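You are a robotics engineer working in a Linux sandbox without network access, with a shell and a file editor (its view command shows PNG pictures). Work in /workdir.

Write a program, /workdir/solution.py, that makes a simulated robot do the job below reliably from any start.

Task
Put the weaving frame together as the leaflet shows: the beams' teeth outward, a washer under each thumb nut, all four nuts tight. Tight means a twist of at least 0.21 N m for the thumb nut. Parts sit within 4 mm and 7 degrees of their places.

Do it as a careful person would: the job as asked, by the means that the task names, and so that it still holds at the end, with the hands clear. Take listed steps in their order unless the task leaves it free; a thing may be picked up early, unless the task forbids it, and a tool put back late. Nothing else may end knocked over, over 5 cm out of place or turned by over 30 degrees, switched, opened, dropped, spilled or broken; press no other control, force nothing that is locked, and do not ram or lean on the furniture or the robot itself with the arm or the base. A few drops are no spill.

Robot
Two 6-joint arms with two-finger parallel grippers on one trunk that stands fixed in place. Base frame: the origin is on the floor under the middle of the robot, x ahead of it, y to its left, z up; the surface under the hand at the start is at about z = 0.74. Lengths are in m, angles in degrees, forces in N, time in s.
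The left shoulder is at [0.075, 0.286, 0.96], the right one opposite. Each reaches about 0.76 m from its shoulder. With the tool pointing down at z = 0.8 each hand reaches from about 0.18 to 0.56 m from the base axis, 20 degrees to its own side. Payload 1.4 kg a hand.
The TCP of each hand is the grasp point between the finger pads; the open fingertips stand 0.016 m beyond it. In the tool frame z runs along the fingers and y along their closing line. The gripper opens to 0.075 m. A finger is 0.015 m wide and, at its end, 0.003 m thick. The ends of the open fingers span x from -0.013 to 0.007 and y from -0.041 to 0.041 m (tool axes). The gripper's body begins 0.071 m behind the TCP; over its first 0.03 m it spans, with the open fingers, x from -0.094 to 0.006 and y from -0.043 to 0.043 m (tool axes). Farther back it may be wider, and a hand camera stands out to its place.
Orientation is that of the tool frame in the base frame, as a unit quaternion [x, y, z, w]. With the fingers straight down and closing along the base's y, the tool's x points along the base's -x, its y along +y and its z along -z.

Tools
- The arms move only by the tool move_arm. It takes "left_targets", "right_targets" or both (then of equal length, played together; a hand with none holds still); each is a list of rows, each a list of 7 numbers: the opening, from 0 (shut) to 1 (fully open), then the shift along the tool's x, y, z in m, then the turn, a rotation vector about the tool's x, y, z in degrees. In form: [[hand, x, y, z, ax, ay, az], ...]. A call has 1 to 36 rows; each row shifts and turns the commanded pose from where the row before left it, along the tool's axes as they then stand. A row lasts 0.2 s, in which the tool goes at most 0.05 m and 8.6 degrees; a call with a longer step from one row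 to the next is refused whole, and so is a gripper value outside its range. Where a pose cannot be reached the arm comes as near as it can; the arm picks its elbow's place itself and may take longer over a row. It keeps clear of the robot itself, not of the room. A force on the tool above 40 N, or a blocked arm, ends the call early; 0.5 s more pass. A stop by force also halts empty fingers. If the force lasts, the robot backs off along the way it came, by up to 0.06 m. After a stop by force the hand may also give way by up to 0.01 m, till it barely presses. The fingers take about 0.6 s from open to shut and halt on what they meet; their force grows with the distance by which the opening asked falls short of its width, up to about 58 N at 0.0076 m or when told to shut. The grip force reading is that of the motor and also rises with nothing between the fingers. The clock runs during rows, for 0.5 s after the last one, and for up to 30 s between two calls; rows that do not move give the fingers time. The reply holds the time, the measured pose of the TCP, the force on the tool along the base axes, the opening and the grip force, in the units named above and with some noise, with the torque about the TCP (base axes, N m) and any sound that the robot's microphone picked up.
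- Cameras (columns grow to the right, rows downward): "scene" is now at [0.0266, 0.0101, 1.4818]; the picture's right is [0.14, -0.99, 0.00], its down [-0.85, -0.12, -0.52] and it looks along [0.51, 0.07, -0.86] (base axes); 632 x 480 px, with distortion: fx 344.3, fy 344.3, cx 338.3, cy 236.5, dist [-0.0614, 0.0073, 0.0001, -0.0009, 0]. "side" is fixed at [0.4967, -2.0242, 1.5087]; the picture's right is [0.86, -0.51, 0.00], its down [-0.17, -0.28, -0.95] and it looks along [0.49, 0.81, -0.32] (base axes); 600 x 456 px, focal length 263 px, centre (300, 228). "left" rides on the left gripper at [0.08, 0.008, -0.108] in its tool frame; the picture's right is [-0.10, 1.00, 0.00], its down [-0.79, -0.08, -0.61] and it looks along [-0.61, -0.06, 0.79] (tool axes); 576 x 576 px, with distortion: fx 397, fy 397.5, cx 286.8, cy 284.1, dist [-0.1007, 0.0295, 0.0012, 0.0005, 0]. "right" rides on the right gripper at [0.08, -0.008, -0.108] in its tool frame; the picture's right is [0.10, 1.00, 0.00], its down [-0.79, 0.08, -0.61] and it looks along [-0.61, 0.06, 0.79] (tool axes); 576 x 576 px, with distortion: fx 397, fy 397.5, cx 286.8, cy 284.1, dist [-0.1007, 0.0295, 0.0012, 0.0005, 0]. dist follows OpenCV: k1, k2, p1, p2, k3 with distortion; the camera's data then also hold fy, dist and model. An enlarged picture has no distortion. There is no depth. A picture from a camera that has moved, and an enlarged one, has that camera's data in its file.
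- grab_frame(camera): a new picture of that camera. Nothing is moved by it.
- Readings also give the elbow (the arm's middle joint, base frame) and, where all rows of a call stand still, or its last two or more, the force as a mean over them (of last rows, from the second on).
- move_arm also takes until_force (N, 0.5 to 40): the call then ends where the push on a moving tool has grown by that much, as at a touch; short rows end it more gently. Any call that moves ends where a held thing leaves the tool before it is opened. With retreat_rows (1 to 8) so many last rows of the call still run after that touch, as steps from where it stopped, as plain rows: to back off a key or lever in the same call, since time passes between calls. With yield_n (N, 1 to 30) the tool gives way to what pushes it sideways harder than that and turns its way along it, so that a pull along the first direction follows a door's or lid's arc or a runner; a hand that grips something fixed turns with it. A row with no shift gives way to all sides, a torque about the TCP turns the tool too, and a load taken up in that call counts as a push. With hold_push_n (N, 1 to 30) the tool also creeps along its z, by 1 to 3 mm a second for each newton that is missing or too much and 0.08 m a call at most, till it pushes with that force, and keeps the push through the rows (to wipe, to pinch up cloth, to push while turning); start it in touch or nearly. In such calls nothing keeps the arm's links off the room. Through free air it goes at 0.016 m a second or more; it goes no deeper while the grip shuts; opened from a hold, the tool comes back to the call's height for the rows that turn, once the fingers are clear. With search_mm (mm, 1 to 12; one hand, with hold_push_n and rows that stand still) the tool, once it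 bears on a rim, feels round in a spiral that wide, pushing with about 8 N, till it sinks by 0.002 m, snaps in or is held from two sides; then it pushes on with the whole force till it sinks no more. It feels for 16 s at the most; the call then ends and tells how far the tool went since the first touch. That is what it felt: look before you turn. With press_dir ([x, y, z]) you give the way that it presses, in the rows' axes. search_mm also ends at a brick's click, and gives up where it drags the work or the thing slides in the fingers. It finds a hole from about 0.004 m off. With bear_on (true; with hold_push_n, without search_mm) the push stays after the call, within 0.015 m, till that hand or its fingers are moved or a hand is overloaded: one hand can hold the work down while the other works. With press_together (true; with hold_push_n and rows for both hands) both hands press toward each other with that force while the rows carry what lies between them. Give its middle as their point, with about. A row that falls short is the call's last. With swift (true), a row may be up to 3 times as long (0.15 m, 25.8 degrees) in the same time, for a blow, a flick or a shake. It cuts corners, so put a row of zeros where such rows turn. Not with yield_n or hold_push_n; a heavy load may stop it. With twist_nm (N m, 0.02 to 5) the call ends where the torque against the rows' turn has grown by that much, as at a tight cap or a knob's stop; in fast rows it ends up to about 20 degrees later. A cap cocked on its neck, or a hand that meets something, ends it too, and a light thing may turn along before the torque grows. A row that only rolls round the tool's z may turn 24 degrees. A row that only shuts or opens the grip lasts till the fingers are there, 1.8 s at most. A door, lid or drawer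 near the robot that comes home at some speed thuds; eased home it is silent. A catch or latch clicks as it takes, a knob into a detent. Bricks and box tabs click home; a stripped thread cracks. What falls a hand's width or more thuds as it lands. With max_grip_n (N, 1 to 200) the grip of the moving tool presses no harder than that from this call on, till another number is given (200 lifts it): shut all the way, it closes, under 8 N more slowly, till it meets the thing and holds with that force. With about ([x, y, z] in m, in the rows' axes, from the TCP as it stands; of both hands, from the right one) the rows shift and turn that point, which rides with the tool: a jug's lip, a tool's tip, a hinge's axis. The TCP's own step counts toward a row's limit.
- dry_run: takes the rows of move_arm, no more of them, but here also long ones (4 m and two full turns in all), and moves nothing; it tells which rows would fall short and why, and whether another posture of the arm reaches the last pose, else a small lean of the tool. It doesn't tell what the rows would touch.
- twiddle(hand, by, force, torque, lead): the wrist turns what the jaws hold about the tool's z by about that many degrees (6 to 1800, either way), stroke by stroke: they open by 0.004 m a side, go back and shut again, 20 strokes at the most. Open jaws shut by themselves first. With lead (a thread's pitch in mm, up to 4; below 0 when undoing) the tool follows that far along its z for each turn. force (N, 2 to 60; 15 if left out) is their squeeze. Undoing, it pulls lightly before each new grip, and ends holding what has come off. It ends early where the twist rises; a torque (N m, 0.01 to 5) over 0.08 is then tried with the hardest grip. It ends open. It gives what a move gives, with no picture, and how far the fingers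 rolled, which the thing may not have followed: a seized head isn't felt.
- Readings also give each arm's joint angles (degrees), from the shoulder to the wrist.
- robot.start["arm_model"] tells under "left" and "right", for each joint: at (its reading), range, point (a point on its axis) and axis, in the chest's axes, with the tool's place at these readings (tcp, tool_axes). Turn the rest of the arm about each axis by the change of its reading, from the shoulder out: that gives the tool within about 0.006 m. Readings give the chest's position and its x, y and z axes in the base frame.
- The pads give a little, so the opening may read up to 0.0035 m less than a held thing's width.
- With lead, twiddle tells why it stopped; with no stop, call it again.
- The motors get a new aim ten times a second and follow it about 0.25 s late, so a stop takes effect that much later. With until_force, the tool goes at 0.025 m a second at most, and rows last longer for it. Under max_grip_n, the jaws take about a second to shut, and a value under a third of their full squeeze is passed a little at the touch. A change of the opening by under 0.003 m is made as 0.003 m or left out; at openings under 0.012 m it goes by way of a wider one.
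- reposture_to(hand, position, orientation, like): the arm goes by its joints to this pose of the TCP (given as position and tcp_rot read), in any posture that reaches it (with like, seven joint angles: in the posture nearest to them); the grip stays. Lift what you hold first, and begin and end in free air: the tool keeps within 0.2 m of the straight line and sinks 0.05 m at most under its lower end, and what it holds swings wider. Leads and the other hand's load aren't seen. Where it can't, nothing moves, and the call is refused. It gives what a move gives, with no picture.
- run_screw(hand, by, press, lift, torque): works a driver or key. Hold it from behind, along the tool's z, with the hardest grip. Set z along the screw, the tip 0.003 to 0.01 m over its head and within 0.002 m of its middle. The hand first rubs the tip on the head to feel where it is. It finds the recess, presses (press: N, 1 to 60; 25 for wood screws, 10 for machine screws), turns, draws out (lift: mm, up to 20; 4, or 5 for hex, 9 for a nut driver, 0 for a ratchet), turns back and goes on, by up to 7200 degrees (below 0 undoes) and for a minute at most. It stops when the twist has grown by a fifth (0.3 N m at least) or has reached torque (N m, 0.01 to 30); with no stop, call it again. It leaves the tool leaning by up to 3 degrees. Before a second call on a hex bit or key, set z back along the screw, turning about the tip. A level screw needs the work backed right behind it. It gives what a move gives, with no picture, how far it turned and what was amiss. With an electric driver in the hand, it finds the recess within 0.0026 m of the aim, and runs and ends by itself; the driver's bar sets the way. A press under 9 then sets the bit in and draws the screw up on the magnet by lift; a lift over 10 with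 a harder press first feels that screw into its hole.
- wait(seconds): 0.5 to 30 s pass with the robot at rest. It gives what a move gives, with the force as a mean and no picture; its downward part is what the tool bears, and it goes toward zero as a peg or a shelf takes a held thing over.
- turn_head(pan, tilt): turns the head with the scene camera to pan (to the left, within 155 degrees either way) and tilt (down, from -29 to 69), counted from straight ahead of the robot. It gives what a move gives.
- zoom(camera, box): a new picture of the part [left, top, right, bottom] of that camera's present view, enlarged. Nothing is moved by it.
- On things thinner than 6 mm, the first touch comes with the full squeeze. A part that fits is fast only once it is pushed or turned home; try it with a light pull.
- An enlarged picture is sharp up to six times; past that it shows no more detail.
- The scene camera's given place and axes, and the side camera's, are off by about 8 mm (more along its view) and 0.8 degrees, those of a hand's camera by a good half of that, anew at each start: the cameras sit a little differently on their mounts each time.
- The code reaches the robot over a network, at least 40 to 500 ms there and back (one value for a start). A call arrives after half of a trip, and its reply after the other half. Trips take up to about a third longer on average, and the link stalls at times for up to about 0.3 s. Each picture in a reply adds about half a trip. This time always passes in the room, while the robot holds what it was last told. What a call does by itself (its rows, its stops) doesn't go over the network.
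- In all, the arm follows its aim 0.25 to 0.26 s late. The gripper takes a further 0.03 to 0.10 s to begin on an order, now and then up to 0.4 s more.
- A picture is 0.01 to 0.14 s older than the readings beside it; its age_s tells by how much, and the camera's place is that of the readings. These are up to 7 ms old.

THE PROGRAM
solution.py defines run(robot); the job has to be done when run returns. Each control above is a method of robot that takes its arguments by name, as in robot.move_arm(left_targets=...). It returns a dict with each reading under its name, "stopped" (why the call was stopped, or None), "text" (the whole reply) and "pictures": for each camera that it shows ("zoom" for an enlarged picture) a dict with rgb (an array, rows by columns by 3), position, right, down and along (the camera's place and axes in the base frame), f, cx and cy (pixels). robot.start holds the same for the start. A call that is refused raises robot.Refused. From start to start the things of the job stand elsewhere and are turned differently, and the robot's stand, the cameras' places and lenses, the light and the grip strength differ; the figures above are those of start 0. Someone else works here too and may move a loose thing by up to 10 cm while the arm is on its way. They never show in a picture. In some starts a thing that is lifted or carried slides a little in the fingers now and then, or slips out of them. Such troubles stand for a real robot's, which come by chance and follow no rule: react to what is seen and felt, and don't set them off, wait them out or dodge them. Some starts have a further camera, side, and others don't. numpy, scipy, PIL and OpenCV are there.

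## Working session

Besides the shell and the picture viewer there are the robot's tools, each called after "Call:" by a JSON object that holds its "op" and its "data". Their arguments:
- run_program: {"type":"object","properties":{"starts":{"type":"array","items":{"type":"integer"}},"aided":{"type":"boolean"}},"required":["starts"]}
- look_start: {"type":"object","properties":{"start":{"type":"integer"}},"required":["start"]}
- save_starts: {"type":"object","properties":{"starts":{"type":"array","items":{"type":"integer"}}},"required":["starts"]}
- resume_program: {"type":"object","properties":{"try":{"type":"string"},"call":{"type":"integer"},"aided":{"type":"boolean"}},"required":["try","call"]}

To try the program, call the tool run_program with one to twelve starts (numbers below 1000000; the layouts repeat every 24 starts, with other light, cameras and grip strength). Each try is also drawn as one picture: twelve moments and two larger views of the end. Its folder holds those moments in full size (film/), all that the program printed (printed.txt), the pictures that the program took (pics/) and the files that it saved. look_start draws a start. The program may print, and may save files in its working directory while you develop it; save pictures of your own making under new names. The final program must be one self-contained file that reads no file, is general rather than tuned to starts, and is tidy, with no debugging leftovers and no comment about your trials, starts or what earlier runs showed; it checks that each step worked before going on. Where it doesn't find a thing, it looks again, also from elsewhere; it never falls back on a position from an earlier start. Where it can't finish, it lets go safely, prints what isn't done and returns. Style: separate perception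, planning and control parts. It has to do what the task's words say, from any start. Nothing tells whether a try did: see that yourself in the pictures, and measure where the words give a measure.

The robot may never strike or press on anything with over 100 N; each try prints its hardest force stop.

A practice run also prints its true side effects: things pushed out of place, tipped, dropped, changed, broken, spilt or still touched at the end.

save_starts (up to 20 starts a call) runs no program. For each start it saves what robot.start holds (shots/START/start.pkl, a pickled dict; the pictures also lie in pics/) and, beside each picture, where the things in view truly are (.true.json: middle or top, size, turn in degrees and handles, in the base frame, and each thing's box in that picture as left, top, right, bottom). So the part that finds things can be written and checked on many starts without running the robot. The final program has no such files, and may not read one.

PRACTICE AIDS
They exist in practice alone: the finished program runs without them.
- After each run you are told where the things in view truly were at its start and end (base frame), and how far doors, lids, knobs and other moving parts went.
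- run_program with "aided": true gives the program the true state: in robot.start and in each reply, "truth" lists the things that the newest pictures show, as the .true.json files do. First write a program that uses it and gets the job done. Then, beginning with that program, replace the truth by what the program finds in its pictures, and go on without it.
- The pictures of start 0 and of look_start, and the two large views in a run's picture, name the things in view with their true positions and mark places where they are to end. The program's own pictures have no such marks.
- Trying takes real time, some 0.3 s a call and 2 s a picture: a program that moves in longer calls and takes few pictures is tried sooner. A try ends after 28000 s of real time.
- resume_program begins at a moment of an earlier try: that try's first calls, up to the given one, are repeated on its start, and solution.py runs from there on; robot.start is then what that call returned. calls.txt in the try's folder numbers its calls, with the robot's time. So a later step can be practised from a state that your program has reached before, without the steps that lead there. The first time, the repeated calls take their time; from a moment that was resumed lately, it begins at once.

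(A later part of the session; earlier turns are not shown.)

Call:
{"op": "run_program", "data": {"starts": [132,133,134,135,136,137,138,139,140,141,142,143]}}

```text
start 132: the program ran to its end; ended at 1643 s after 790 calls; force stops 0; side effects: none; picture: runs/042_start132/film.png
truly, at the start (base frame, m): toothed warp beam middle [0.51, 0.37, 0.767], turned -90.0 degrees; heddle block middle [0.553, 0.011, 0.772], turned 164.0 degrees; toothed warp beam middle [0.51, 0.44, 0.767], turned -90.0 degrees; heddle block middle [0.411, -0.161, 0.772], turned 133.0 degrees; grooved heddle bar middle [0.44, 0.581, 0.76], turned 152.0 degrees; weaving comb middle [0.62, -0.19, 0.789], turned -90.0 degrees; thick washer middle [0.545, -0.03, 0.759], turned -90.0 degrees; thick washer middle [0.545, -0.085, 0.759], turned -90.0 degrees; thick washer middle [0.545, -0.14, 0.759], turned -90.0 degrees; thick washer middle [0.545, -0.195, 0.759], turned -90.0 degrees; thumb nut middle [0.438, 0.001, 0.756], turned 5.0 degrees; thumb nut middle [0.437, -0.053, 0.756], turned -112.0 degrees; thumb nut middle [0.375, -0.232, 0.756], turned 2.0 degrees; thumb nut middle [0.478, -0.171, 0.756], turned -173.0 degrees; frame base middle [0.52, 0.17, 0.776], turned -90.0 degrees; weaving frame board middle [0.51, 0.17, 0.754], turned -90.0 degrees
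truly, at the end (base frame, m): toothed warp beam middle [0.525, 0.059, 0.777], turned -89.0 degrees; heddle block middle [0.449, 0.143, 0.78], turned 91.0 degrees; toothed warp beam middle [0.521, 0.288, 0.777], turned 91.0 degrees; heddle block middle [0.598, 0.145, 0.78], turned 91.0 degrees; grooved heddle bar middle [0.524, 0.144, 0.794], turned 91.0 degrees; weaving comb middle [0.522, 0.214, 0.791], turned -89.0 degrees; thick washer middle [0.446, 0.282, 0.787], turned -131.0 degrees; thumb nut middle [0.6, 0.065, 0.796], turned -40.0 degrees; thumb nut middle [0.596, 0.285, 0.796], turned -145.0 degrees; thumb nut middle [0.446, 0.282, 0.796], turned -48.0 degrees; thumb nut middle [0.45, 0.062, 0.796], turned 109.0 degrees
Looking again: the base is not where it was.
The weaving frame is put together.

start 133: the program ran to its end; ended at 1186 s after 660 calls; force stops 0; side effects: none; picture: runs/042_start133/film.png
truly, at the start (base frame, m): toothed warp beam middle [0.46, 0.22, 0.767], turned -90.0 degrees; heddle block middle [0.57, -0.18, 0.776], turned -90.0 degrees; toothed warp beam middle [0.46, 0.29, 0.767], turned -90.0 degrees; heddle block middle [0.57, -0.25, 0.776], turned -90.0 degrees; grooved heddle bar middle [0.51, 0.416, 0.76], turned -55.0 degrees; weaving comb middle [0.57, -0.34, 0.789], turned -90.0 degrees; thick washer middle [0.495, -0.18, 0.759], turned -90.0 degrees; thick washer middle [0.495, -0.235, 0.759], turned -90.0 degrees; thick washer middle [0.495, -0.29, 0.759], turned -90.0 degrees; thick washer middle [0.495, -0.345, 0.759], turned -90.0 degrees; thumb nut middle [0.351, -0.192, 0.756], turned -153.0 degrees; thumb nut middle [0.328, -0.399, 0.756], turned -46.0 degrees; thumb nut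 middle [0.436, -0.312, 0.756], turned -125.0 degrees; thumb nut middle [0.36, -0.253, 0.756], turned 85.0 degrees; frame base middle [0.47, 0.02, 0.776], turned -90.0 degrees; weaving frame board middle [0.46, 0.02, 0.754], turned -90.0 degrees
truly, at the end (base frame, m): toothed warp beam middle [0.465, -0.096, 0.777], turned -90.0 degrees; heddle block middle [0.542, -0.011, 0.78], turned -90.0 degrees; toothed warp beam middle [0.467, 0.134, 0.777], turned 90.0 degrees; heddle block middle [0.391, -0.01, 0.78], turned -90.0 degrees; grooved heddle bar middle [0.465, -0.01, 0.794], turned -90.0 degrees; weaving comb middle [0.467, 0.059, 0.791], turned -90.0 degrees; thick washer middle [0.541, -0.092, 0.787], turned 14.0 degrees; thick washer middle [0.391, -0.09, 0.787], turned 105.0 degrees; thick washer middle [0.542, 0.128, 0.787], turned -38.0 degrees; thumb nut middle [0.542, 0.129, 0.796], turned -107.0 degrees; thumb nut middle [0.391, -0.09, 0.796], turned 50.0 degrees; thumb nut middle [0.541, -0.091, 0.796], turned 150.0 degrees; thumb nut middle [0.392, 0.13, 0.796], turned -127.0 degrees
Looking again: the washer is not in the fingers as it was.
The weaving frame is put together.

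start 134: the program ran to its end; ended at 1089 s after 577 calls; force stops 0; side effects: none; picture: runs/042_start134/film.png
truly, at the start (base frame, m): toothed warp beam middle [0.41, 0.27, 0.767], turned -90.0 degrees; heddle block middle [0.52, -0.13, 0.776], turned -90.0 degrees; toothed warp beam middle [0.41, 0.34, 0.767], turned -90.0 degrees; heddle block middle [0.484, -0.256, 0.772], turned -105.0 degrees; grooved heddle bar middle [0.483, 0.483, 0.76], turned 107.0 degrees; weaving comb middle [0.52, -0.29, 0.789], turned -90.0 degrees; thick washer middle [0.445, -0.13, 0.759], turned -90.0 degrees; thick washer middle [0.445, -0.185, 0.759], turned -90.0 degrees; thick washer middle [0.445, -0.24, 0.759], turned -90.0 degrees; thick washer middle [0.445, -0.295, 0.759], turned -90.0 degrees; thumb nut middle [0.354, -0.099, 0.756], turned -176.0 degrees; thumb nut middle [0.274, -0.359, 0.75], turned -18.0 degrees; thumb nut middle [0.336, -0.239, 0.756], turned -92.0 degrees; thumb nut middle [0.274, -0.259, 0.756], turned -85.0 degrees; frame base middle [0.42, 0.07, 0.776], turned -90.0 degrees; weaving frame board middle [0.41, 0.07, 0.754], turned -90.0 degrees
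truly, at the end (base frame, m): toothed warp beam middle [0.42, -0.044, 0.777], turned -90.0 degrees; heddle block middle [0.494, 0.041, 0.78], turned -90.0 degrees; toothed warp beam middle [0.419, 0.186, 0.777], turned 90.0 degrees; heddle block middle [0.344, 0.041, 0.78], turned -90.0 degrees; grooved heddle bar middle [0.419, 0.041, 0.794], turned 90.0 degrees; weaving comb middle [0.42, 0.111, 0.791], turned -90.0 degrees; thick washer middle [0.495, -0.039, 0.787], turned -10.0 degrees; thick washer middle [0.494, 0.18, 0.787], turned -126.0 degrees; thick washer middle [0.345, -0.039, 0.787], turned -42.0 degrees; thumb nut middle [0.494, 0.181, 0.796], turned 31.0 degrees; thumb nut middle [0.344, 0.181, 0.796], turned 121.0 degrees; thumb nut middle [0.494, -0.039, 0.796], turned -127.0 degrees; thumb nut middle [0.344, -0.039, 0.796], turned -120.0 degrees
The weaving frame is put together.

start 135: the program ran to its end; ended at 1457 s after 744 calls; force stops 0; side effects: none; picture: runs/042_start135/film.png
truly, at the start (base frame, m): toothed warp beam middle [0.41, 0.32, 0.767], turned -90.0 degrees; heddle block middle [0.443, -0.317, 0.753], turned 20.0 degrees; toothed warp beam middle [0.41, 0.39, 0.767], turned -90.0 degrees; heddle block middle [0.581, -0.225, 0.755], turned -32.0 degrees; grooved heddle bar middle [0.41, 0.471, 0.766], turned -90.0 degrees; weaving comb middle [0.52, -0.24, 0.789], turned -90.0 degrees; thick washer middle [0.445, -0.08, 0.759], turned -90.0 degrees; thick washer middle [0.445, -0.135, 0.759], turned -90.0 degrees; thick washer middle [0.445, -0.19, 0.759], turned -90.0 degrees; thick washer middle [0.445, -0.245, 0.759], turned -90.0 degrees; thumb nut middle [0.387, -0.106, 0.756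], turned 69.0 degrees; thumb nut middle [0.298, -0.108, 0.756], turned -31.0 degrees; thumb nut middle [0.318, -0.241, 0.756], turned -66.0 degrees; thumb nut middle [0.299, -0.171, 0.756], turned -175.0 degrees; frame base middle [0.42, 0.12, 0.776], turned -90.0 degrees; weaving frame board middle [0.41, 0.12, 0.754], turned -90.0 degrees
truly, at the end (base frame, m): toothed warp beam middle [0.416, 0.235, 0.777], turned 91.0 degrees; heddle block middle [0.495, 0.091, 0.78], turned 91.0 degrees; toothed warp beam middle [0.422, 0.005, 0.777], turned -89.0 degrees; heddle block middle [0.345, 0.088, 0.78], turned 90.0 degrees; grooved heddle bar middle [0.422, 0.089, 0.794], turned -89.0 degrees; weaving comb middle [0.418, 0.16, 0.791], turned 91.0 degrees; thick washer middle [0.491, 0.231, 0.787], turned -114.0 degrees; thick washer middle [0.497, 0.011, 0.787], turned -155.0 degrees; thumb nut middle [0.497, 0.012, 0.796], turned 59.0 degrees; thumb nut middle [0.491, 0.232, 0.796], turned 7.0 degrees; thumb nut middle [0.347, 0.008, 0.796], turned 16.0 degrees; thumb nut middle [0.341, 0.228, 0.796], turned -65.0 degrees
The weaving frame is put together.

start 136: the program ran to its end; ended at 1293 s after 716 calls; force stops 0; side effects: none; picture: runs/042_start136/film.png
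truly, at the start (base frame, m): toothed warp beam middle [0.51, 0.22, 0.767], turned -90.0 degrees; heddle block middle [0.514, -0.449, 0.755], turned 91.0 degrees; toothed warp beam middle [0.51, 0.29, 0.767], turned -90.0 degrees; heddle block middle [0.569, -0.241, 0.763], turned 78.0 degrees; grooved heddle bar middle [0.495, 0.425, 0.76], turned -97.0 degrees; weaving comb middle [0.62, -0.34, 0.789], turned -90.0 degrees; thick washer middle [0.545, -0.18, 0.759], turned -90.0 degrees; thick washer middle [0.547, -0.231, 0.76], turned -93.0 degrees; thick washer middle [0.545, -0.29, 0.759], turned -90.0 degrees; thick washer middle [0.545, -0.345, 0.759], turned -90.0 degrees; thumb nut middle [0.377, -0.21, 0.756], turned 11.0 degrees; thumb nut middle [0.41, -0.397, 0.756], turned -167.0 degrees; thumb nut middle [0.377, -0.345, 0.756], turned 166.0 degrees; thumb nut middle [0.403, -0.266, 0.756], turned -137.0 degrees; frame base middle [0.52, 0.02, 0.776], turned -90.0 degrees; weaving frame board middle [0.51, 0.02, 0.754], turned -90.0 degrees
truly, at the end (base frame, m): toothed warp beam middle [0.522, -0.094, 0.777], turned -90.0 degrees; heddle block middle [0.446, -0.008, 0.78], turned -90.0 degrees; toothed warp beam middle [0.522, 0.136, 0.777], turned 90.0 degrees; heddle block middle [0.597, -0.009, 0.78], turned -90.0 degrees; grooved heddle bar middle [0.52, -0.009, 0.794], turned -90.0 degrees; weaving comb middle [0.522, 0.062, 0.791], turned -90.0 degrees; thick washer middle [0.597, -0.089, 0.787], turned -129.0 degrees; thick washer middle [0.597, 0.131, 0.787], turned -58.0 degrees; thick washer middle [0.447, -0.087, 0.787], turned 158.0 degrees; thumb nut middle [0.597, 0.131, 0.796], turned 66.0 degrees; thumb nut middle [0.596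, -0.089, 0.796], turned 136.0 degrees; thumb nut middle [0.447, 0.132, 0.796], turned 147.0 degrees; thumb nut middle [0.446, -0.088, 0.796], turned -35.0 degrees
The weaving frame is put together.

start 137: the program ran to its end; ended at 1755 s after 793 calls; force stops 0; side effects: none; picture: runs/042_start137/film.png
truly, at the start (base frame, m): toothed warp beam middle [0.51, 0.37, 0.767], turned -90.0 degrees; heddle block middle [0.571, -0.077, 0.767], turned -174.0 degrees; toothed warp beam middle [0.51, 0.44, 0.767], turned -90.0 degrees; heddle block middle [0.399, -0.136, 0.772], turned -116.0 degrees; grooved heddle bar middle [0.504, 0.557, 0.76], turned -47.0 degrees; weaving comb middle [0.62, -0.19, 0.789], turned -90.0 degrees; thick washer middle [0.545, -0.03, 0.759], turned -90.0 degrees; thick washer middle [0.545, -0.085, 0.761], turned -91.0 degrees; thick washer middle [0.545, -0.14, 0.759], turned -90.0 degrees; thick washer middle [0.545, -0.195, 0.759], turned -90.0 degrees; thumb nut middle [0.397, -0.029, 0.756], turned -108.0 degrees; thumb nut middle [0.381, -0.259, 0.751], turned 7.0 degrees; thumb nut middle [0.487, -0.1, 0.756], turned -87.0 degrees; thumb nut middle [0.657, -0.134, 0.756], turned 124.0 degrees; frame base middle [0.52, 0.17, 0.776], turned -90.0 degrees; weaving frame board middle [0.51, 0.17, 0.754], turned -90.0 degrees
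truly, at the end (base frame, m): toothed warp beam middle [0.523, 0.285, 0.777], turned 90.0 degrees; heddle block middle [0.448, 0.139, 0.78], turned 90.0 degrees; toothed warp beam middle [0.524, 0.054, 0.777], turned -90.0 degrees; heddle block middle [0.598, 0.139, 0.78], turned -90.0 degrees; grooved heddle bar middle [0.523, 0.139, 0.794], turned -90.0 degrees; weaving comb middle [0.523, 0.21, 0.791], turned -90.0 degrees; thick washer middle [0.449, 0.28, 0.787], turned -136.0 degrees; thick washer middle [0.448, 0.059, 0.787], turned -119.0 degrees; thumb nut middle [0.598, 0.28, 0.796], turned -158.0 degrees; thumb nut middle [0.598, 0.06, 0.796], turned 148.0 degrees; thumb nut middle [0.448, 0.06, 0.796], turned -163.0 degrees; thumb nut middle [0.448, 0.28, 0.796], turned 55.0 degrees
The weaving frame is put together.

start 138: the program ran to its end; ended at 1383 s after 673 calls; force stops 0; side effects: none; picture: runs/042_start138/film.png
truly, at the start (base frame, m): toothed warp beam middle [0.41, 0.27, 0.767], turned -90.0 degrees; heddle block middle [0.483, -0.124, 0.772], turned 74.0 degrees; toothed warp beam middle [0.41, 0.34, 0.767], turned -90.0 degrees; heddle block middle [0.52, -0.2, 0.776], turned -90.0 degrees; grooved heddle bar middle [0.371, 0.513, 0.751], turned 89.0 degrees; weaving comb middle [0.52, -0.29, 0.789], turned -90.0 degrees; thick washer middle [0.445, -0.13, 0.759], turned -90.0 degrees; thick washer middle [0.445, -0.185, 0.759], turned -90.0 degrees; thick washer middle [0.445, -0.24, 0.759], turned -90.0 degrees; thick washer middle [0.445, -0.295, 0.759], turned -90.0 degrees; thumb nut middle [0.301, -0.127, 0.756], turned 173.0 degrees; thumb nut middle [0.397, -0.173, 0.756], turned 17.0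 degrees; thumb nut middle [0.309, -0.282, 0.756], turned 120.0 degrees; thumb nut middle [0.491, -0.339, 0.756], turned -13.0 degrees; frame base middle [0.42, 0.07, 0.776], turned -90.0 degrees; weaving frame board middle [0.41, 0.07, 0.754], turned -90.0 degrees
truly, at the end (base frame, m): toothed warp beam middle [0.417, -0.044, 0.777], turned -90.0 degrees; heddle block middle [0.492, 0.04, 0.78], turned 90.0 degrees; toothed warp beam middle [0.419, 0.186, 0.777], turned 89.0 degrees; heddle block middle [0.342, 0.041, 0.78], turned 90.0 degrees; grooved heddle bar middle [0.416, 0.04, 0.794], turned 90.0 degrees; weaving comb middle [0.418, 0.111, 0.791], turned -90.0 degrees; thick washer middle [0.493, 0.18, 0.787], turned -10.0 degrees; thick washer middle [0.343, -0.039, 0.787], turned -15.0 degrees; thick washer middle [0.492, -0.04, 0.787], turned -61.0 degrees; thumb nut middle [0.493, 0.18, 0.796], turned -171.0 degrees; thumb nut middle [0.492, -0.04, 0.796], turned -167.0 degrees; thumb nut middle [0.342, -0.039, 0.796], turned 86.0 degrees; thumb nut middle [0.343, 0.181, 0.796], turned -135.0 degrees
Looking again: the right hand did not get there (stopped in row 6 (right hand): the held thing left the tool; the commanded pose is now the measured one).
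The weaving frame is put together.

start 139: the program ran to its end; ended at 1349 s after 716 calls; force stops 0; side effects: none; picture: runs/042_start139/film.png
truly, at the start (base frame, m): toothed warp beam middle [0.46, 0.42, 0.767], turned -90.0 degrees; heddle block middle [0.371, -0.209, 0.763], turned -145.0 degrees; toothed warp beam middle [0.46, 0.49, 0.767], turned -90.0 degrees; heddle block middle [0.448, -0.141, 0.772], turned 71.0 degrees; grooved heddle bar middle [0.418, 0.63, 0.76], turned -168.0 degrees; weaving comb middle [0.57, -0.14, 0.789], turned -90.0 degrees; thick washer middle [0.495, 0.02, 0.759], turned -90.0 degrees; thick washer middle [0.495, -0.035, 0.759], turned -90.0 degrees; thick washer middle [0.495, -0.09, 0.759], turned -90.0 degrees; thick washer middle [0.495, -0.145, 0.759], turned -90.0 degrees; thumb nut middle [0.317, -0.176, 0.756], turned -143.0 degrees; thumb nut middle [0.318, -0.042, 0.756], turned 176.0 degrees; thumb nut middle [0.386, -0.11, 0.756], turned -33.0 degrees; thumb nut middle [0.456, -0.041, 0.756], turned 87.0 degrees; frame base middle [0.47, 0.22, 0.776], turned -90.0 degrees; weaving frame board middle [0.46, 0.22, 0.754], turned -90.0 degrees
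truly, at the end (base frame, m): toothed warp beam middle [0.473, 0.336, 0.777], turned 90.0 degrees; heddle block middle [0.547, 0.191, 0.78], turned -90.0 degrees; toothed warp beam middle [0.472, 0.107, 0.777], turned -90.0 degrees; heddle block middle [0.398, 0.192, 0.78], turned 90.0 degrees; grooved heddle bar middle [0.472, 0.192, 0.794], turned 90.0 degrees; weaving comb middle [0.473, 0.261, 0.791], turned -91.0 degrees; thick washer middle [0.397, 0.112, 0.787], turned -113.0 degrees; thumb nut middle [0.398, 0.332, 0.796], turned -158.0 degrees; thumb nut middle [0.548, 0.331, 0.796], turned -159.0 degrees; thumb nut middle [0.547, 0.111, 0.796], turned 17.0 degrees; thumb nut middle [0.397, 0.112, 0.796], turned 21.0 degrees
The weaving frame is put together.

start 140: the program ran to its end; ended at 1406 s after 750 calls; force stops 0; side effects: none; picture: runs/042_start140/film.png
truly, at the start (base frame, m): toothed warp beam middle [0.51, 0.22, 0.767], turned -90.0 degrees; heddle block middle [0.374, -0.181, 0.772], turned 112.0 degrees; toothed warp beam middle [0.51, 0.29, 0.767], turned -90.0 degrees; heddle block middle [0.566, -0.286, 0.764], turned -83.0 degrees; grooved heddle bar middle [0.518, 0.433, 0.76], turned 78.0 degrees; weaving comb middle [0.62, -0.34, 0.789], turned -90.0 degrees; thick washer middle [0.545, -0.18, 0.759], turned -90.0 degrees; thick washer middle [0.545, -0.235, 0.759], turned -90.0 degrees; thick washer middle [0.539, -0.295, 0.759], turned -64.0 degrees; thick washer middle [0.545, -0.345, 0.759], turned -90.0 degrees; thumb nut middle [0.389, -0.232, 0.756], turned -103.0 degrees; thumb nut middle [0.429, -0.155, 0.756], turned -75.0 degrees; thumb nut middle [0.481, -0.283, 0.756], turned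 -47.0 degrees; thumb nut middle [0.395, -0.294, 0.756], turned 121.0 degrees; frame base middle [0.52, 0.02, 0.776], turned -90.0 degrees; weaving frame board middle [0.51, 0.02, 0.754], turned -90.0 degrees
truly, at the end (base frame, m): toothed warp beam middle [0.521, -0.095, 0.777], turned -89.0 degrees; heddle block middle [0.595, -0.008, 0.78], turned 91.0 degrees; toothed warp beam middle [0.518, 0.135, 0.777], turned 91.0 degrees; heddle block middle [0.444, -0.01, 0.78], turned -89.0 degrees; grooved heddle bar middle [0.519, -0.008, 0.794], turned 91.0 degrees; weaving comb middle [0.519, 0.061, 0.791], turned -90.0 degrees; thick washer middle [0.446, -0.09, 0.787], turned -74.0 degrees; thick washer middle [0.596, -0.088, 0.787], turned -9.0 degrees; thick washer middle [0.592, 0.132, 0.787], turned 84.0 degrees; thumb nut middle [0.446, -0.09, 0.796], turned 169.0 degrees; thumb nut middle [0.593, 0.132, 0.796], turned -75.0 degrees; thumb nut middle [0.596, -0.088, 0.796], turned -133.0 degrees; thumb nut middle [0.443, 0.13, 0.796], turned 126.0 degrees
The weaving frame is put together.

start 141: the program ran to its end; ended at 1273 s after 681 calls; force stops 0; side effects: none; picture: runs/042_start141/film.png
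truly, at the start (base frame, m): toothed warp beam middle [0.46, 0.27, 0.767], turned -90.0 degrees; heddle block middle [0.57, -0.13, 0.776], turned -90.0 degrees; toothed warp beam middle [0.46, 0.34, 0.767], turned -90.0 degrees; heddle block middle [0.324, -0.28, 0.772], turned -44.0 degrees; grooved heddle bar middle [0.527, 0.466, 0.76], turned -119.0 degrees; weaving comb middle [0.57, -0.29, 0.789], turned -90.0 degrees; thick washer middle [0.495, -0.13, 0.759], turned -90.0 degrees; thick washer middle [0.495, -0.185, 0.759], turned -90.0 degrees; thick washer middle [0.495, -0.24, 0.759], turned -90.0 degrees; thick washer middle [0.495, -0.295, 0.759], turned -90.0 degrees; thumb nut middle [0.356, -0.159, 0.756], turned 122.0 degrees; thumb nut middle [0.407, -0.101, 0.756], turned 117.0 degrees; thumb nut middle [0.43, -0.326, 0.756], turned -168.0 degrees; thumb nut middle [0.607, -0.198, 0.756], turned -61.0 degrees; frame base middle [0.47, 0.07, 0.776], turned -90.0 degrees; weaving frame board middle [0.46, 0.07, 0.754], turned -90.0 degrees
truly, at the end (base frame, m): toothed warp beam middle [0.468, -0.045, 0.777], turned -89.0 degrees; heddle block middle [0.393, 0.04, 0.78], turned -89.0 degrees; toothed warp beam middle [0.466, 0.185, 0.777], turned 91.0 degrees; heddle block middle [0.543, 0.041, 0.78], turned -90.0 degrees; grooved heddle bar middle [0.468, 0.04, 0.794], turned -89.0 degrees; weaving comb middle [0.468, 0.11, 0.791], turned -89.0 degrees; thick washer middle [0.542, 0.181, 0.787], turned 38.0 degrees; thick washer middle [0.544, -0.039, 0.787], turned 24.0 degrees; thick washer middle [0.393, -0.04, 0.787], turned 120.0 degrees; thumb nut middle [0.393, -0.04, 0.796], turned 86.0 degrees; thumb nut middle [0.542, 0.181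, 0.796], turned 112.0 degrees; thumb nut middle [0.543, -0.039, 0.796], turned -96.0 degrees; thumb nut middle [0.392, 0.18, 0.796], turned -18.0 degrees
The weaving frame is put together.

start 142: the program ran to its end; ended at 668 s after 255 calls; force stops 0; side effects: none; picture: runs/042_start142/film.png
truly, at the start (base frame, m): toothed warp beam middle [0.46, 0.42, 0.767], turned -90.0 degrees; heddle block middle [0.454, -0.035, 0.772], turned 115.0 degrees; toothed warp beam middle [0.46, 0.49, 0.767], turned -90.0 degrees; heddle block middle [0.57, -0.05, 0.776], turned -90.0 degrees; grooved heddle bar middle [0.412, 0.61, 0.76], turned -81.0 degrees; weaving comb middle [0.57, -0.14, 0.789], turned -90.0 degrees; thick washer middle [0.495, 0.02, 0.759], turned -90.0 degrees; thick washer middle [0.495, -0.035, 0.759], turned -90.0 degrees; thick washer middle [0.495, -0.09, 0.759], turned -90.0 degrees; thick washer middle [0.495, -0.145, 0.759], turned -90.0 degrees; thumb nut middle [0.386, 0.044, 0.756], turned 36.0 degrees; thumb nut middle [0.315, 0.042, 0.756], turned 87.0 degrees; thumb nut middle [0.321, -0.122, 0.756], turned -25.0 degrees; thumb nut middle [0.373, -0.175, 0.756], turned -166.0 degrees; frame base middle [0.47, 0.22, 0.776], turned -90.0 degrees; weaving frame board middle [0.46, 0.22, 0.754], turned -90.0 degrees
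truly, at the end (base frame, m): toothed warp beam middle [0.46, 0.42, 0.767], turned -90.0 degrees; heddle block middle [0.454, -0.035, 0.772], turned 115.0 degrees; toothed warp beam middle [0.483, 0.425, 0.783], turned -89.0 degrees; heddle block middle [0.57, -0.05, 0.776], turned -90.0 degrees; grooved heddle bar middle [0.413, 0.606, 0.76], turned -81.0 degrees; weaving comb middle [0.57, -0.14, 0.789], turned -90.0 degrees; thick washer middle [0.495, 0.02, 0.759], turned -90.0 degrees; thick washer middle [0.495, -0.035, 0.759], turned -90.0 degrees; thick washer middle [0.495, -0.09, 0.759], turned -90.0 degrees; thick washer middle [0.495, -0.145, 0.759], turned -90.0 degrees; thumb nut middle [0.386, 0.044, 0.756], turned 36.0 degrees; thumb nut middle [0.315, 0.042, 0.756], turned 87.0 degrees; thumb nut middle [0.321, -0.122, 0.756], turned -25.0 degrees; thumb nut middle [0.373, -0.175, 0.756], turned -166.0 degrees
Looking again: the board is not in sight.
Looking again: the board is not in sight.
Looking again: the left hand did not get there (stopped in row 8 (left hand): the held thing left the tool; the commanded pose is now the measured one).
Looking again: the right hand's picture does not match the scene.
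Looking again: the right hand's picture does not match the scene.
Looking again: the right hand's picture does not match the scene.
Looking again: the right hand's picture does not match the scene.
Looking again: the right hand's picture does not match the scene.
Not done: a beam is not in its place; a beam is not in its place; a washer is not in its place; a washer is not in its place; a washer is not in its place; a washer is not in its place; a nut is not in its place; a nut is not in its place; a nut is not in its place; a nut is not in its place; a block is not in its place; a block is not in its place; a bar is not in its place; a comb is not in its place.

start 143: the program ran to its end; ended at 1815 s after 896 calls; force stops 0; side effects: none; picture: runs/042_start143/film.png
truly, at the start (base frame, m): toothed warp beam middle [0.51, 0.27, 0.767], turned -90.0 degrees; heddle block middle [0.62, -0.13, 0.776], turned -90.0 degrees; toothed warp beam middle [0.51, 0.34, 0.767], turned -90.0 degrees; heddle block middle [0.586, -0.325, 0.772], turned 115.0 degrees; weaving comb middle [0.62, -0.29, 0.789], turned -90.0 degrees; thick washer middle [0.545, -0.13, 0.759], turned -90.0 degrees; thick washer middle [0.545, -0.185, 0.759], turned -90.0 degrees; thick washer middle [0.545, -0.24, 0.759], turned -90.0 degrees; thick washer middle [0.545, -0.295, 0.759], turned -90.0 degrees; thumb nut middle [0.439, -0.174, 0.756], turned -146.0 degrees; thumb nut middle [0.369, -0.134, 0.756], turned 84.0 degrees; thumb nut middle [0.401, -0.259, 0.756], turned 167.0 degrees; thumb nut middle [0.653, -0.338, 0.756], turned -174.0 degrees; frame base middle [0.52, 0.07, 0.776], turned -90.0 degrees; weaving frame board middle [0.51, 0.07, 0.754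], turned -90.0 degrees
truly, at the end (base frame, m): toothed warp beam middle [0.526, -0.044, 0.777], turned -88.0 degrees; heddle block middle [0.448, 0.039, 0.78], turned -89.0 degrees; toothed warp beam middle [0.519, 0.185, 0.777], turned 91.0 degrees; heddle block middle [0.598, 0.043, 0.78], turned 92.0 degrees; grooved heddle bar middle [0.524, 0.041, 0.794], turned -88.0 degrees; weaving comb middle [0.391, -0.317, 0.773], turned -77.0 degrees; thick washer middle [0.445, 0.178, 0.787], turned -105.0 degrees; thick washer middle [0.594, 0.182, 0.787], turned -58.0 degrees; thick washer middle [0.601, -0.037, 0.787], turned 17.0 degrees; thumb nut middle [0.6, -0.037, 0.796], turned 137.0 degrees; thumb nut middle [0.595, 0.183, 0.796], turned 128.0 degrees; thumb nut middle [0.451, -0.041, 0.796], turned -4.0 degrees; thumb nut middle [0.445, 0.179, 0.796], turned -93.0 degrees
Looking again: the beam is not in the fingers as it was.
Looking again: the block cannot be set down as it is held.
Looking again: no comb can be taken to its place.
Looking again: a comb is not where it was.
Looking again: a comb is nowhere to be seen.
Looking again: the right hand has no free way.
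Looking again: the right hand has no free way.
Looking again: the right hand has no free way.
Looking again: the right hand has no free way.
Looking again: the right hand has no free way.
Not done: a comb is not in its place.
```

```bash
cd /workdir; ls runs/042_start142/pics | grep -c png; awk '{print $1,$2,$4}' runs/042_start142/calls.txt | awk '{ if ($3!=p) printf "\n%s %s %s", $1,$2,$3; else printf "."; p=$3}' | head -70 | tr '\n' ';'
```

```text
155
;1 6.5 move_arm.;3 15.5 turn_head;4 15.6 grab_frame;5 17.4 turn_head;6 17.5 grab_frame;7 19.6 turn_head;8 19.8 grab_frame;9 21.6 turn_head;10 21.7 grab_frame;11 23.3 turn_head;12 23.4 grab_frame;13 25.2 turn_head;14 25.3 grab_frame;15 27.4 turn_head;16 27.5 grab_frame;17 29.3 turn_head;18 29.5 grab_frame;19 31.1 turn_head;20 31.2 grab_frame;21 32.8 turn_head;22 33.0 grab_frame;23 33.2 zoom...........;35 46.2 move_arm;36 46.3 grab_frame;37 50.3 move_arm;38 50.6 grab_frame;39 55.3 move_arm;40 55.4 grab_frame;41 61.4 move_arm;42 61.5 grab_frame;43 66.0 move_arm;44 66.1 grab_frame;45 74.0 move_arm..;48 83.3 grab_frame;49 86.9 move_arm;50 87.0 grab_frame;51 91.8 move_arm;52 92.0 grab_frame;53 97.8 move_arm;54 97.9 grab_frame;55 102.1 move_arm;56 102.2 grab_frame;57 113.6 move_arm..;60 122.0 grab_frame;61 123.4 move_arm;62 123.5 grab_frame;63 125.1 move_arm;64 125.2 grab_frame;65 127.0 move_arm.;67 129.0 grab_frame;68 131.6 move_arm..;71 138.5 grab_frame;72 138.8 zoom...........;84 176.0 move_arm;85 176.1 grab_frame;86 180.1 move_arm;87 180.2 grab_frame;88 184.8 move_arm;89 184.9 grab_frame;90 190.9 move_arm;91 191.1 grab_frame;92 195.5 move_arm;93 195.6 grab_frame;94 203.8 move_arm..;97 213.3 grab_frame;98 217.0 move_arm;99 217.1 grab_frame;100 221.9 move_arm;101 222.1 grab_frame;
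```

View /workdir/runs/042_start142/film.png

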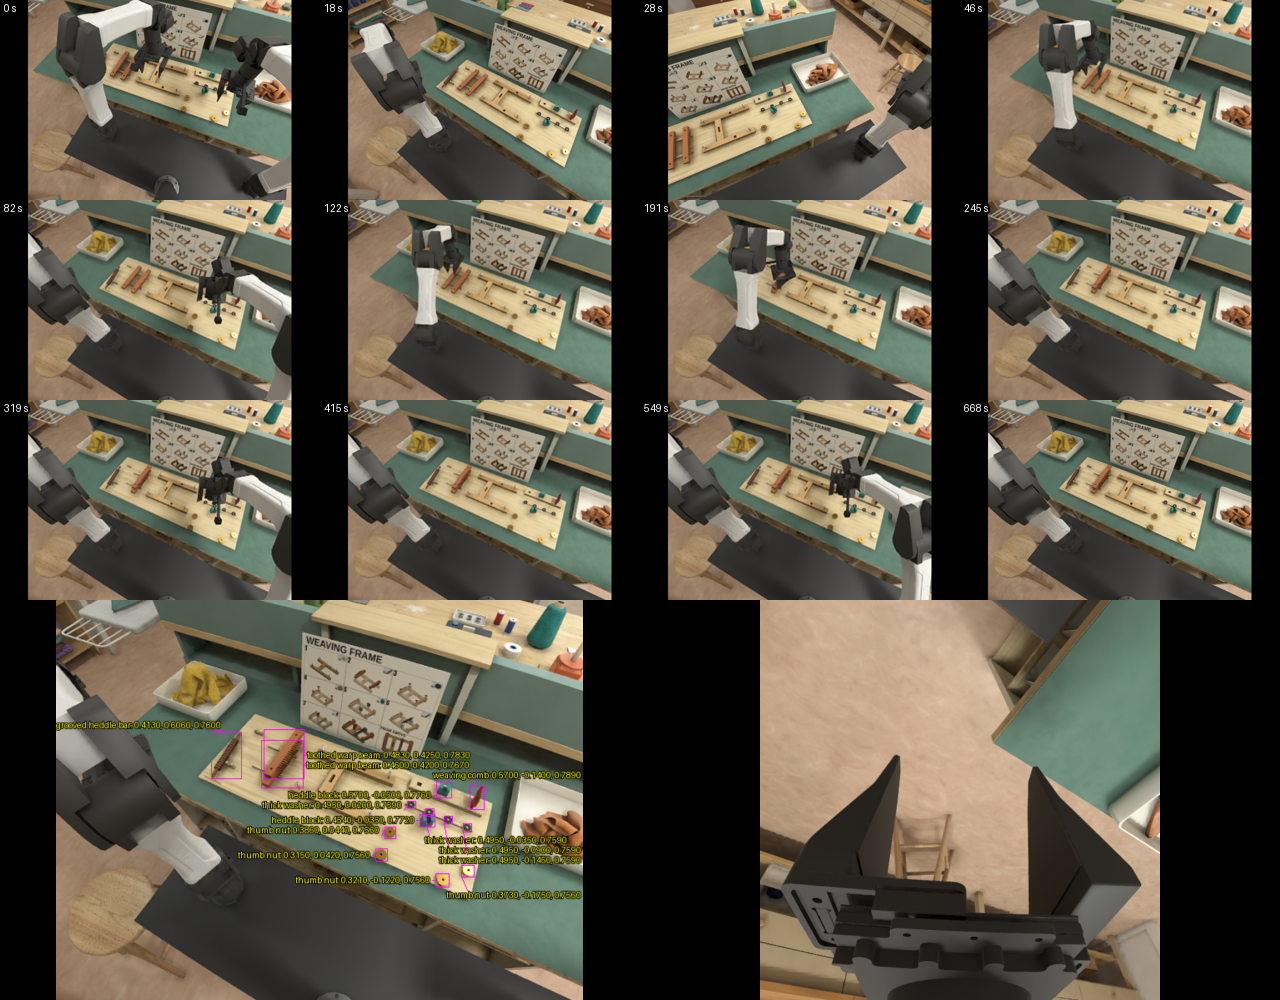

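View /workdir/runs/042_start143/film.png

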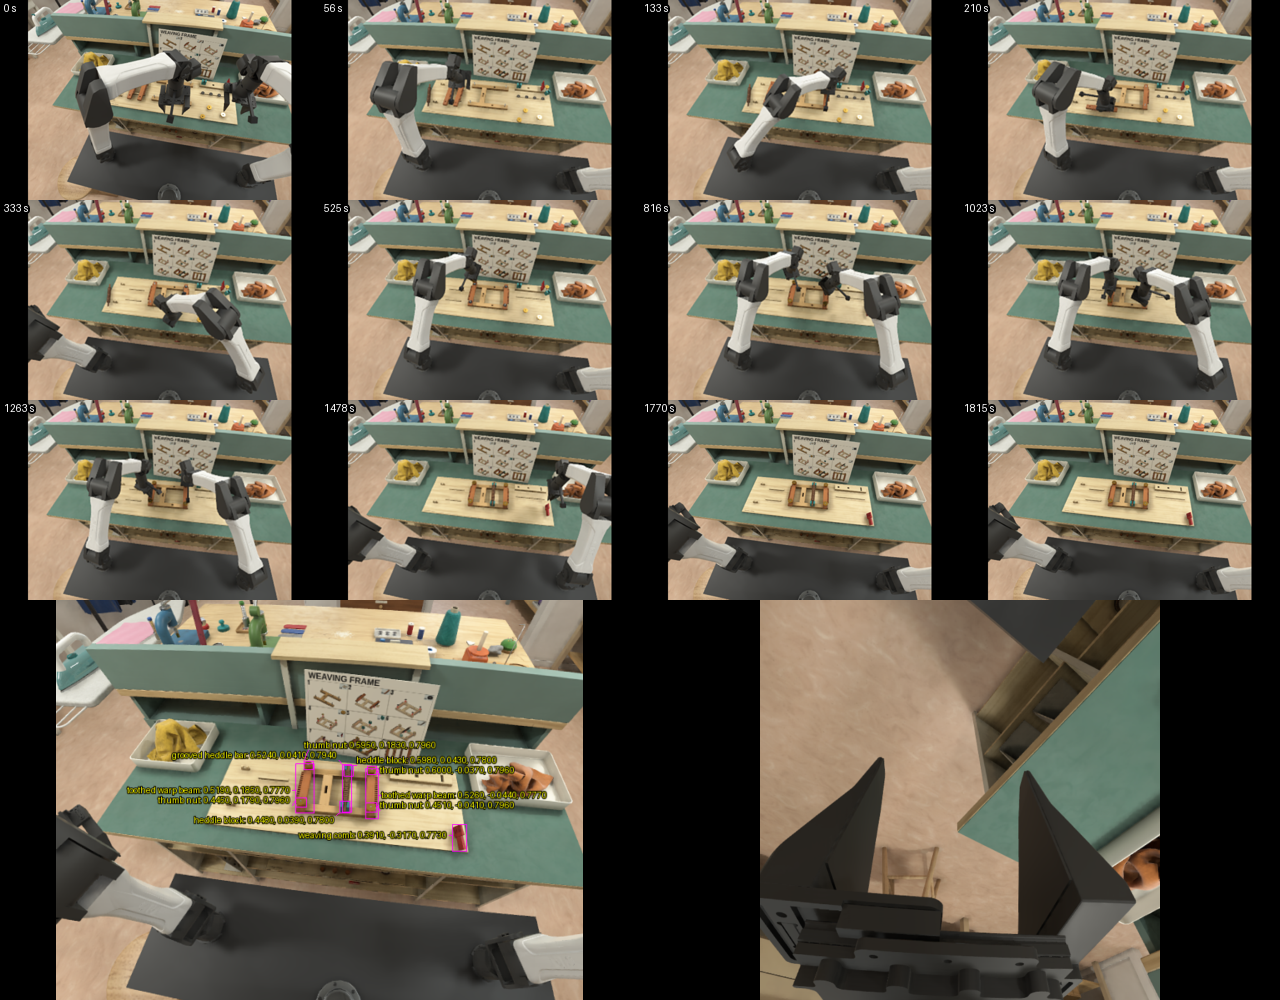

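```bash
cd /workdir && cat src/34_tracking.py
```

```text
# ======================================================================================
# Perception: keeping the scene and the hands up to date
# ======================================================================================
class Setback(Exception):
    """A step has not worked out; the scene has to be looked over again."""


def obstacles(picture, camera, scene):
    """A height map of what stands beside and behind the board: wherever the bench's own colour is hidden."""
    terrain = Terrain()
    cells = np.stack(np.mgrid[0:Terrain.SIZE[0]:2, 0:Terrain.SIZE[1]:2], -1) * Terrain.CELL + Terrain.CORNER
    points = np.insert(cells, 2, BENCH_TOP, axis=2)
    local = apply(inverse(scene.board.pose), points)
    beyond = (np.abs(local[..., :2]) - BOARD_HALF).max(-1)
    logs = np.log(picture.shows(camera, points) + 3)
    tint = logs[..., [0, 2]] - logs[..., 1:2]
    bench = np.median(tint[(beyond > 0.01) & (beyond < 0.03)], 0)
    hidden_bench = (np.linalg.norm(tint - bench, axis=2) > 0.17) & (beyond > 0.012) & (local[..., 0] > -0.12)
    for part in scene.parts:
        corners = picture.project(apply(inverse(camera) @ part.pose, part.kind.shape.corners))
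        outline = picture.meets(camera, corners, BENCH_TOP)
        hull = cv2.convexHull(((outline[:, 1::-1] - Terrain.CORNER[::-1]) / Terrain.CELL / 2).astype(np.int32))
        hidden_bench &= cv2.fillConvexPoly(np.ones(beyond.shape, np.uint8), hull, 0) > 0
    taken = cv2.morphologyEx(hidden_bench.astype(np.uint8), cv2.MORPH_OPEN, np.ones((7, 7))) > 0
    behind = (local[..., 0] > BOARD_HALF[0]) & (np.abs(local[..., 1]) < BOARD_HALF[1]) | (local[..., 0] > 0.3)
    inward = cv2.distanceTransform(taken.astype(np.uint8), cv2.DIST_L2, 3) * 2 * Terrain.CELL
    heights = BENCH_TOP + taken * np.where(behind, 0.36, np.clip(0.04 + inward, 0.062, 0.11))
    heights[(cells[..., 0] < 0.12) & (np.abs(cells[..., 1]) < 0.17)] = 1.3   # the robot's own trunk
    terrain.heights[:] = np.kron(heights, np.ones((2, 2)))
    return terrain


def finger_mount(pictures, mount):
    """The hand camera's pose in the tool frame, corrected by where the open fingertips show in its pictures."""
    lens = pictures[0]
    grey = np.max([picture.smooth.max(2) for picture in pictures], axis=0)   # only the fingers are dark in all
    tips = np.array([[5.5, -38.8, 16], [5.5, 38.8, 16]]) * MM
    roots = np.array([[0, -42, -40], [0, 42, -40]]) * MM
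    back, rays = inverse(mount), []
    for tip, root in zip(tips, roots):
        expected, neck, inside = lens.project(apply(back, [tip, tip * [1, 1.05, 0], root]))
        ahead = unit(expected - neck)
        across = np.array([ahead[1], -ahead[0]])
        along, aside = np.arange(-70, 50, 0.2), np.arange(-50, 50, 0.2)
        grid = expected + along[:, None, None] * ahead + aside[:, None] * across
        patch = cv2.remap(grey, grid.astype(np.float32), None, cv2.INTER_LINEAR)
        level = np.percentile(patch, (5, 80)) @ (0.55, 0.45)
        labels = cv2.connectedComponents((patch < level).astype(np.uint8))[1]
        finger = labels == np.bincount(labels[0], labels[0] > 0).argmax()
        end = np.flatnonzero(finger.any(1)).max()
        section = aside[finger[max(end - 14, 0)]]
        if end > len(along) - 5 or not 5 < np.ptp(section) < 14:
            return None
        rays.append(unit(lens.rays(expected + along[end] * ahead + section.mean() * across)[0]) @ mount[:3, :3].T)
    planes = [np.eye(3) - np.outer(ray, ray) for ray in rays]
    position = np.linalg.solve(sum(planes), sum(plane @ tip for plane, tip in zip(planes, tips)))
    return frame(position, mount[:3, :3]) if np.linalg.norm(position - mount[:3, 3]) < 0.025 else None


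class Eyes:
    """Takes pictures and brings the scene and the arms' calibration up to date with them."""
    TILE = np.array([158, 120])

    def __init__(self, robot, scene):
        self.robot, self.scene = robot, scene

    def picture(self, camera, box=None):
        if box is None:
            return self.robot.grab_frame(camera=camera)["pictures"][camera]
        return self.robot.zoom(camera=camera, box=[int(edge) for edge in box])["pictures"]["zoom"]

    def find_board(self):
        """Turns the head to the board and fixes the board's pose, which all else is measured against."""
        for pan, tilt in ((8, 57), (35, 55), (-25, 55), (8, 40)):
            self.robot.turn_head(pan=pan, tilt=tilt)
            picture = Picture(self.picture("scene"))
            rough = find_board(picture)
            for pose in () if rough is None else (rough, rough @ turn(EZ, 180)):
                board = Unknown(pose, lying_spread(20, 2), [(BOARD.shape, np.eye(4))])
                viewer = Unknown(picture.read_pose, spread_of(9, 0.8))
                Fit(picture, viewer, np.eye(4), [board], spacing=3).run(rounds(12))
                if board.support > 0.42:
                    self.scene.board = Body(BOARD, board.pose)
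                    self.robot.turn_head(pan=heading(board.pose[:3, 3] - viewer.pose[:3, 3]), tilt=57)
                    return
        raise Setback("the board is not in sight")

    def survey(self):
        """Finds the base and all loose parts with the scene camera."""
        scene = self.scene
        whole = Picture(self.picture("scene"))
        board = Unknown(scene.board.pose, None, [(BOARD.shape, np.eye(4))])
        viewer = Unknown(whole.read_pose, spread_of(12, 1))
        Fit(whole, viewer, np.eye(4), [board], spacing=3).run(rounds(20))
        region = level_grid(scene.board.pose @ at(10), 0.23, 0.55, 0.01).reshape(-1, 3)
        pixels = whole.project(apply(inverse(viewer.pose), region))
        low, high = np.maximum(pixels.min(0), 0), np.minimum(pixels.max(0), [whole.width, whole.height])
        counts = np.ceil((high - low - 8) / (self.TILE - 8)).astype(int)
        corners = itertools.product(*(np.linspace(a, b, n) for a, b, n in zip(low, high - self.TILE, counts)))
        close = mosaic([self.picture("scene", np.r_[corner, corner + self.TILE]) for corner in corners])
        Fit(close, viewer, np.eye(4), [board]).run(rounds(12))
        if board.support < 0.35:
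            scene.board = None
            raise Setback("the board does not show where it was")
        set_white(close, viewer.pose, scene.board.pose)
        finder = Finder(close, viewer.pose, scene.board)
        self.find_base(finder)
        for part in scene.seated(BAR) + scene.seated(BLOCK) + scene.seated(COMB):   # nothing holds these down
            finder.take_in([scene.base] + [other for other in scene.seated() if other is not part])
            if finder.judge(part.kind, part.pose, True, 1.5)[0] < LIKELY:
                part.set_loose()
        earlier = scene.loose()
        scene.parts = [part for part in scene.parts if part not in earlier]
        self.find_parts(finder, earlier)
        scene.surroundings = obstacles(whole, viewer.pose, scene)

    def find_base(self, finder):
        scene = self.scene
        base = scene.base or Body(BASE, scene.board.pose @ BASE.holders[0])
        pieces = [(BASE.shape, np.eye(4))] + [(part.kind.shape, part.local) for part in scene.seated()]
        found = finder.find_frame(pieces, base.pose)
        if found.presence < 0.5:
            raise Setback("the base is not in sight")
        scene.base, base.local, base.spread = base, found.pose, lying_spread(1, 1.5)

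    def find_parts(self, finder, earlier=(), kinds=(BEAM, COMB, BLOCK, BAR, NUT, WASHER)):
        """Adds to the scene the missing parts that a finder can see."""
        scene = self.scene
        for kind in kinds:
            seats = [scene.place_pose(kind, place) @ at(z=kind.thread / MM) for place in scene.vacant(kind)]
            guesses = [(pose, True, 0.15) for pose in seats + [scene.board.pose @ holder for holder in kind.holders]]
            guesses += [(part.pose, part.level, 0.0) for part in earlier if part.kind is kind]
            doubted = [spot for other, spot in scene.doubted if other is kind]
            if scene.missing(kind):
                for part in finder.find(kind, scene.missing(kind), [scene.base] + scene.parts, guesses, doubted):
                    scene.parts.append(part)
                    scene.seat(part)

    def screens(self, arm, camera):
        """What hides the bench from a hand's camera: the hands, and what this one holds."""
        screens = [(arm.shape, inverse(arm.mount), 2.5 * MM)]
        screens.append((arm.partner.shape, inverse(camera) @ arm.partner.pose, 6 * MM))
        if arm.load is not None:
            screens.append((arm.load.kind.shape, inverse(arm.mount) @ arm.load.local, 1.5 * MM))
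        return screens

    def look(self, arm, focus=None, pressing=False):
        """Goes over a new picture of a hand's camera; if that does not fit, over another, once the hand rests."""
        with contextlib.suppress(Setback):
            return self.go_over(arm, Picture(self.picture(arm.side)), focus, pressing)
        arm.note(self.robot.wait(seconds=0.5))
        return self.go_over(arm, Picture(self.picture(arm.side)), focus, pressing)

    def go_over(self, arm, picture, focus=None, pressing=False):
        """Updates the hand, its load and the things in its picture; returns the focus's mark.

        A hand that presses on something bends, so the arm's calibration does not learn from it.
        """
        scene = self.scene
        tool, spread = arm.calibration.estimate()
        spread = spread + spread_of(2, 0.5) * pressing
        bodies = [scene.board, scene.base] + scene.loose() + [p for p in scene.seated() if p is focus]
        bodies = [b for b in bodies if b in (scene.board, scene.base)
                  or picture.may_show(b.kind.shape, inverse(tool @ arm.mount) @ b.pose)]

        def prepared(start, freedom=0.2):
            things = [Unknown(b.pose, self.leeway(b, b is focus, freedom), [(b.kind.shape, np.eye(4))]) for b in bodies]
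            things[1].pieces += [(p.kind.shape, p.local) for p in scene.seated() if p is not focus]
            viewer = Unknown(tool, spread)
            viewer.pose = start
            return Fit(picture, viewer, arm.mount, things, self.screens(arm, start @ arm.mount))

        doubt = 3 * picture.focal[0] / 0.17 * math.sqrt(np.trace(spread[:3, :3]) / 3 + (0.8 * MM) ** 2)
        fit = prepared(tool).run(rounds(doubt + picture.focal[0] / 60))
        if doubt > 25 or fit.viewer.support < 0.33:
            starts = prepared(tool).sweep(min(max(2 * doubt, 40), 130))[:3]
            starts = [prepared(start, 0).run(rounds(14) + rounds(30)).viewer.pose for start in starts]
            fit = max([fit] + [prepared(start).run(rounds(14)) for start in starts], key=lambda f: f.viewer.support)
        if fit.things[1].outline > 65 and fit.things[1].presence < LIKELY:
            wider = prepared(tool, 3).run(rounds(30))
            if wider.things[1].presence > max(fit.things[1].presence + 0.15, LIKELY):
                fit = wider
        if fit.viewer.support < 0.25 and fit.viewer.count > 40:
            raise Setback(f"the {arm.side} hand's picture does not match the scene")
        if fit.things[1].outline > 65 and fit.things[1].presence < FAINT:
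            raise Setback("the base is not where it was")
        if not pressing:
            arm.calibration.learn(fit.viewer.pose, fit.viewer.spread)
        arm.bend = step_between(arm.calibration.estimate()[0], fit.viewer.pose)
        camera = fit.viewer.pose @ arm.mount
        picture.white = arm.lens.white
        covers = [(b.kind.shape, inverse(camera) @ b.pose, 2 * MM) for b in bodies + scene.seated()]
        set_white(picture, camera, scene.board.pose, fit.screens + covers[1:])
        arm.lens.white, arm.view = picture.white, picture
        marks = {}
        for body, thing in zip(bodies[1:], fit.things[1:]):
            marks[body] = thing.presence
            if body is focus and body.kind is BAR:   # its rounded sides make poor edges against something dark
                filling = bar_flanks(picture, inverse(camera) @ thing.pose, fit.screens) @ (1, -1)
                marks[body] = max(thing.presence, 0.8 * filling)
            if marks[body] > (STILL_THERE if body is focus else LIKELY):
                body.put(thing.pose, body.carrier)
                body.spread = thing.spread
        if arm.load is not None:
            marks[arm.load] = self.fit_load(arm, picture, camera)
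        if marks.get(focus, 0.0) > FAINT and focus.kind is BAR:
            screens = fit.screens[:2] + [cover for cover in covers if cover[0] is BLOCK.shape]
            slide = bar_slide(picture, inverse(camera) @ focus.pose, screens, range(-15, 16), ends=True)
            focus.local = focus.local @ slide
        return marks.get(focus, 0.0)

    @staticmethod
    def leeway(body, in_focus, freedom):
        """The covariance that a body starts a fit with, if things may have moved by `freedom` mm; a bar rolls."""
        if body.kind is BOARD or not freedom:
            return None
        shift = max(freedom, 3 if body.kind is BAR and body.level else in_focus)
        turning = math.degrees(shift * MM / body.kind.shape.radius)
        return body.spread + (lying_spread if body.level else spread_of)(shift, turning)

    def fit_load(self, arm, picture, camera):
        """Updates how the load sits in the fingers, where it may have slid; returns its mark."""
        load, scene = arm.load, self.scene
        screens = [(arm.shape, inverse(arm.mount), 0.8 * MM)]
        screens += [(body.kind.shape, inverse(camera) @ body.pose, -0.2 * MM)
                    for body in [scene.board, scene.base] + scene.seated()]
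        shape, back = load.kind.shape, inverse(arm.mount)

        def fitted(start, spread):
            part = Unknown(load.local, spread, [(shape, np.eye(4))])
            part.pose = start
            Fit(picture, Unknown(np.eye(4)), arm.mount, [part], screens, 3).run(rounds(7))
            return part

        pivot = EZ * 0.012
        falling = np.r_[arm.pose[2, :3] * [1, 0, 1], 0, 0, 0]
        swinging = np.r_[np.cross(EY, load.local[:3, 3] - pivot), EY]
        sliding = np.array([falling * 4 * MM, np.r_[EZ, 0, 0, 0] * 1.5 * MM, swinging * 0.2])
        sliding = sliding.T @ sliding
        part = fitted(load.local, load.spread + sliding * 0.003 + spread_of(0.05, 0.2))
        if part.count < 16:   # it is hidden, so nothing speaks against it
            return LIKELY
        relief, rough = Relief(picture, 2), []
        shifts = np.array(list(itertools.product((-1, 0, 1), range(-16, 17))), np.int32)
        for tilt in np.arange(-6, 7) * 2.2 * MM / shape.radius:
            pose = turned_about(load.local, pivot, EY * tilt)
            trace = Trace(picture, shape, back @ pose, screens + [(shape, back @ pose, -0.1 * MM)], 4)
            if len(trace):
                scores = relief.match([trace], shifts)
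                slide = shifts[scores.argmax(), 1] * relief.step / picture.focal[1] * apply(back, pivot)[2]
                rough.append((scores.max(), shifted(pose, arm.mount[:3, 1] * [slide, 0, slide])))
        for pose in [load.local] + [pose for _, pose in sorted(rough, key=lambda item: -item[0])[:3]]:
            slid = fitted(pose, load.spread + sliding + spread_of(0.4, 1))
            margin = 0.1 + 0.015 * gap(part.pose, slid.pose)[1]
            if slid.presence > max(part.presence + margin, LIKELY):
                part = slid
        if part.presence > STILL_THERE:
            load.local, load.spread = part.pose, part.spread
        return part.presence

    def finder(self, arm, least=LIKELY):
        """A finder for a hand's last picture."""
        camera = arm.pose @ arm.mount
        return Finder(arm.view, camera, self.scene.board, self.screens(arm, camera), least)

    def find_again(self, arm, part):
        """Searches a hand's last picture for a loose part that is not as it was thought to be; True if it shows."""
        scene, finder = self.scene, self.finder(arm)
        others = [scene.base] + [p for p in scene.loose() + scene.seated() if p is not part]
        found = finder.find(part.kind, 1, others, [(part.pose, part.level, 0.0)])
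        for body in found:
            part.local, part.level, part.spread = body.local, body.level, body.spread
        return bool(found)
```

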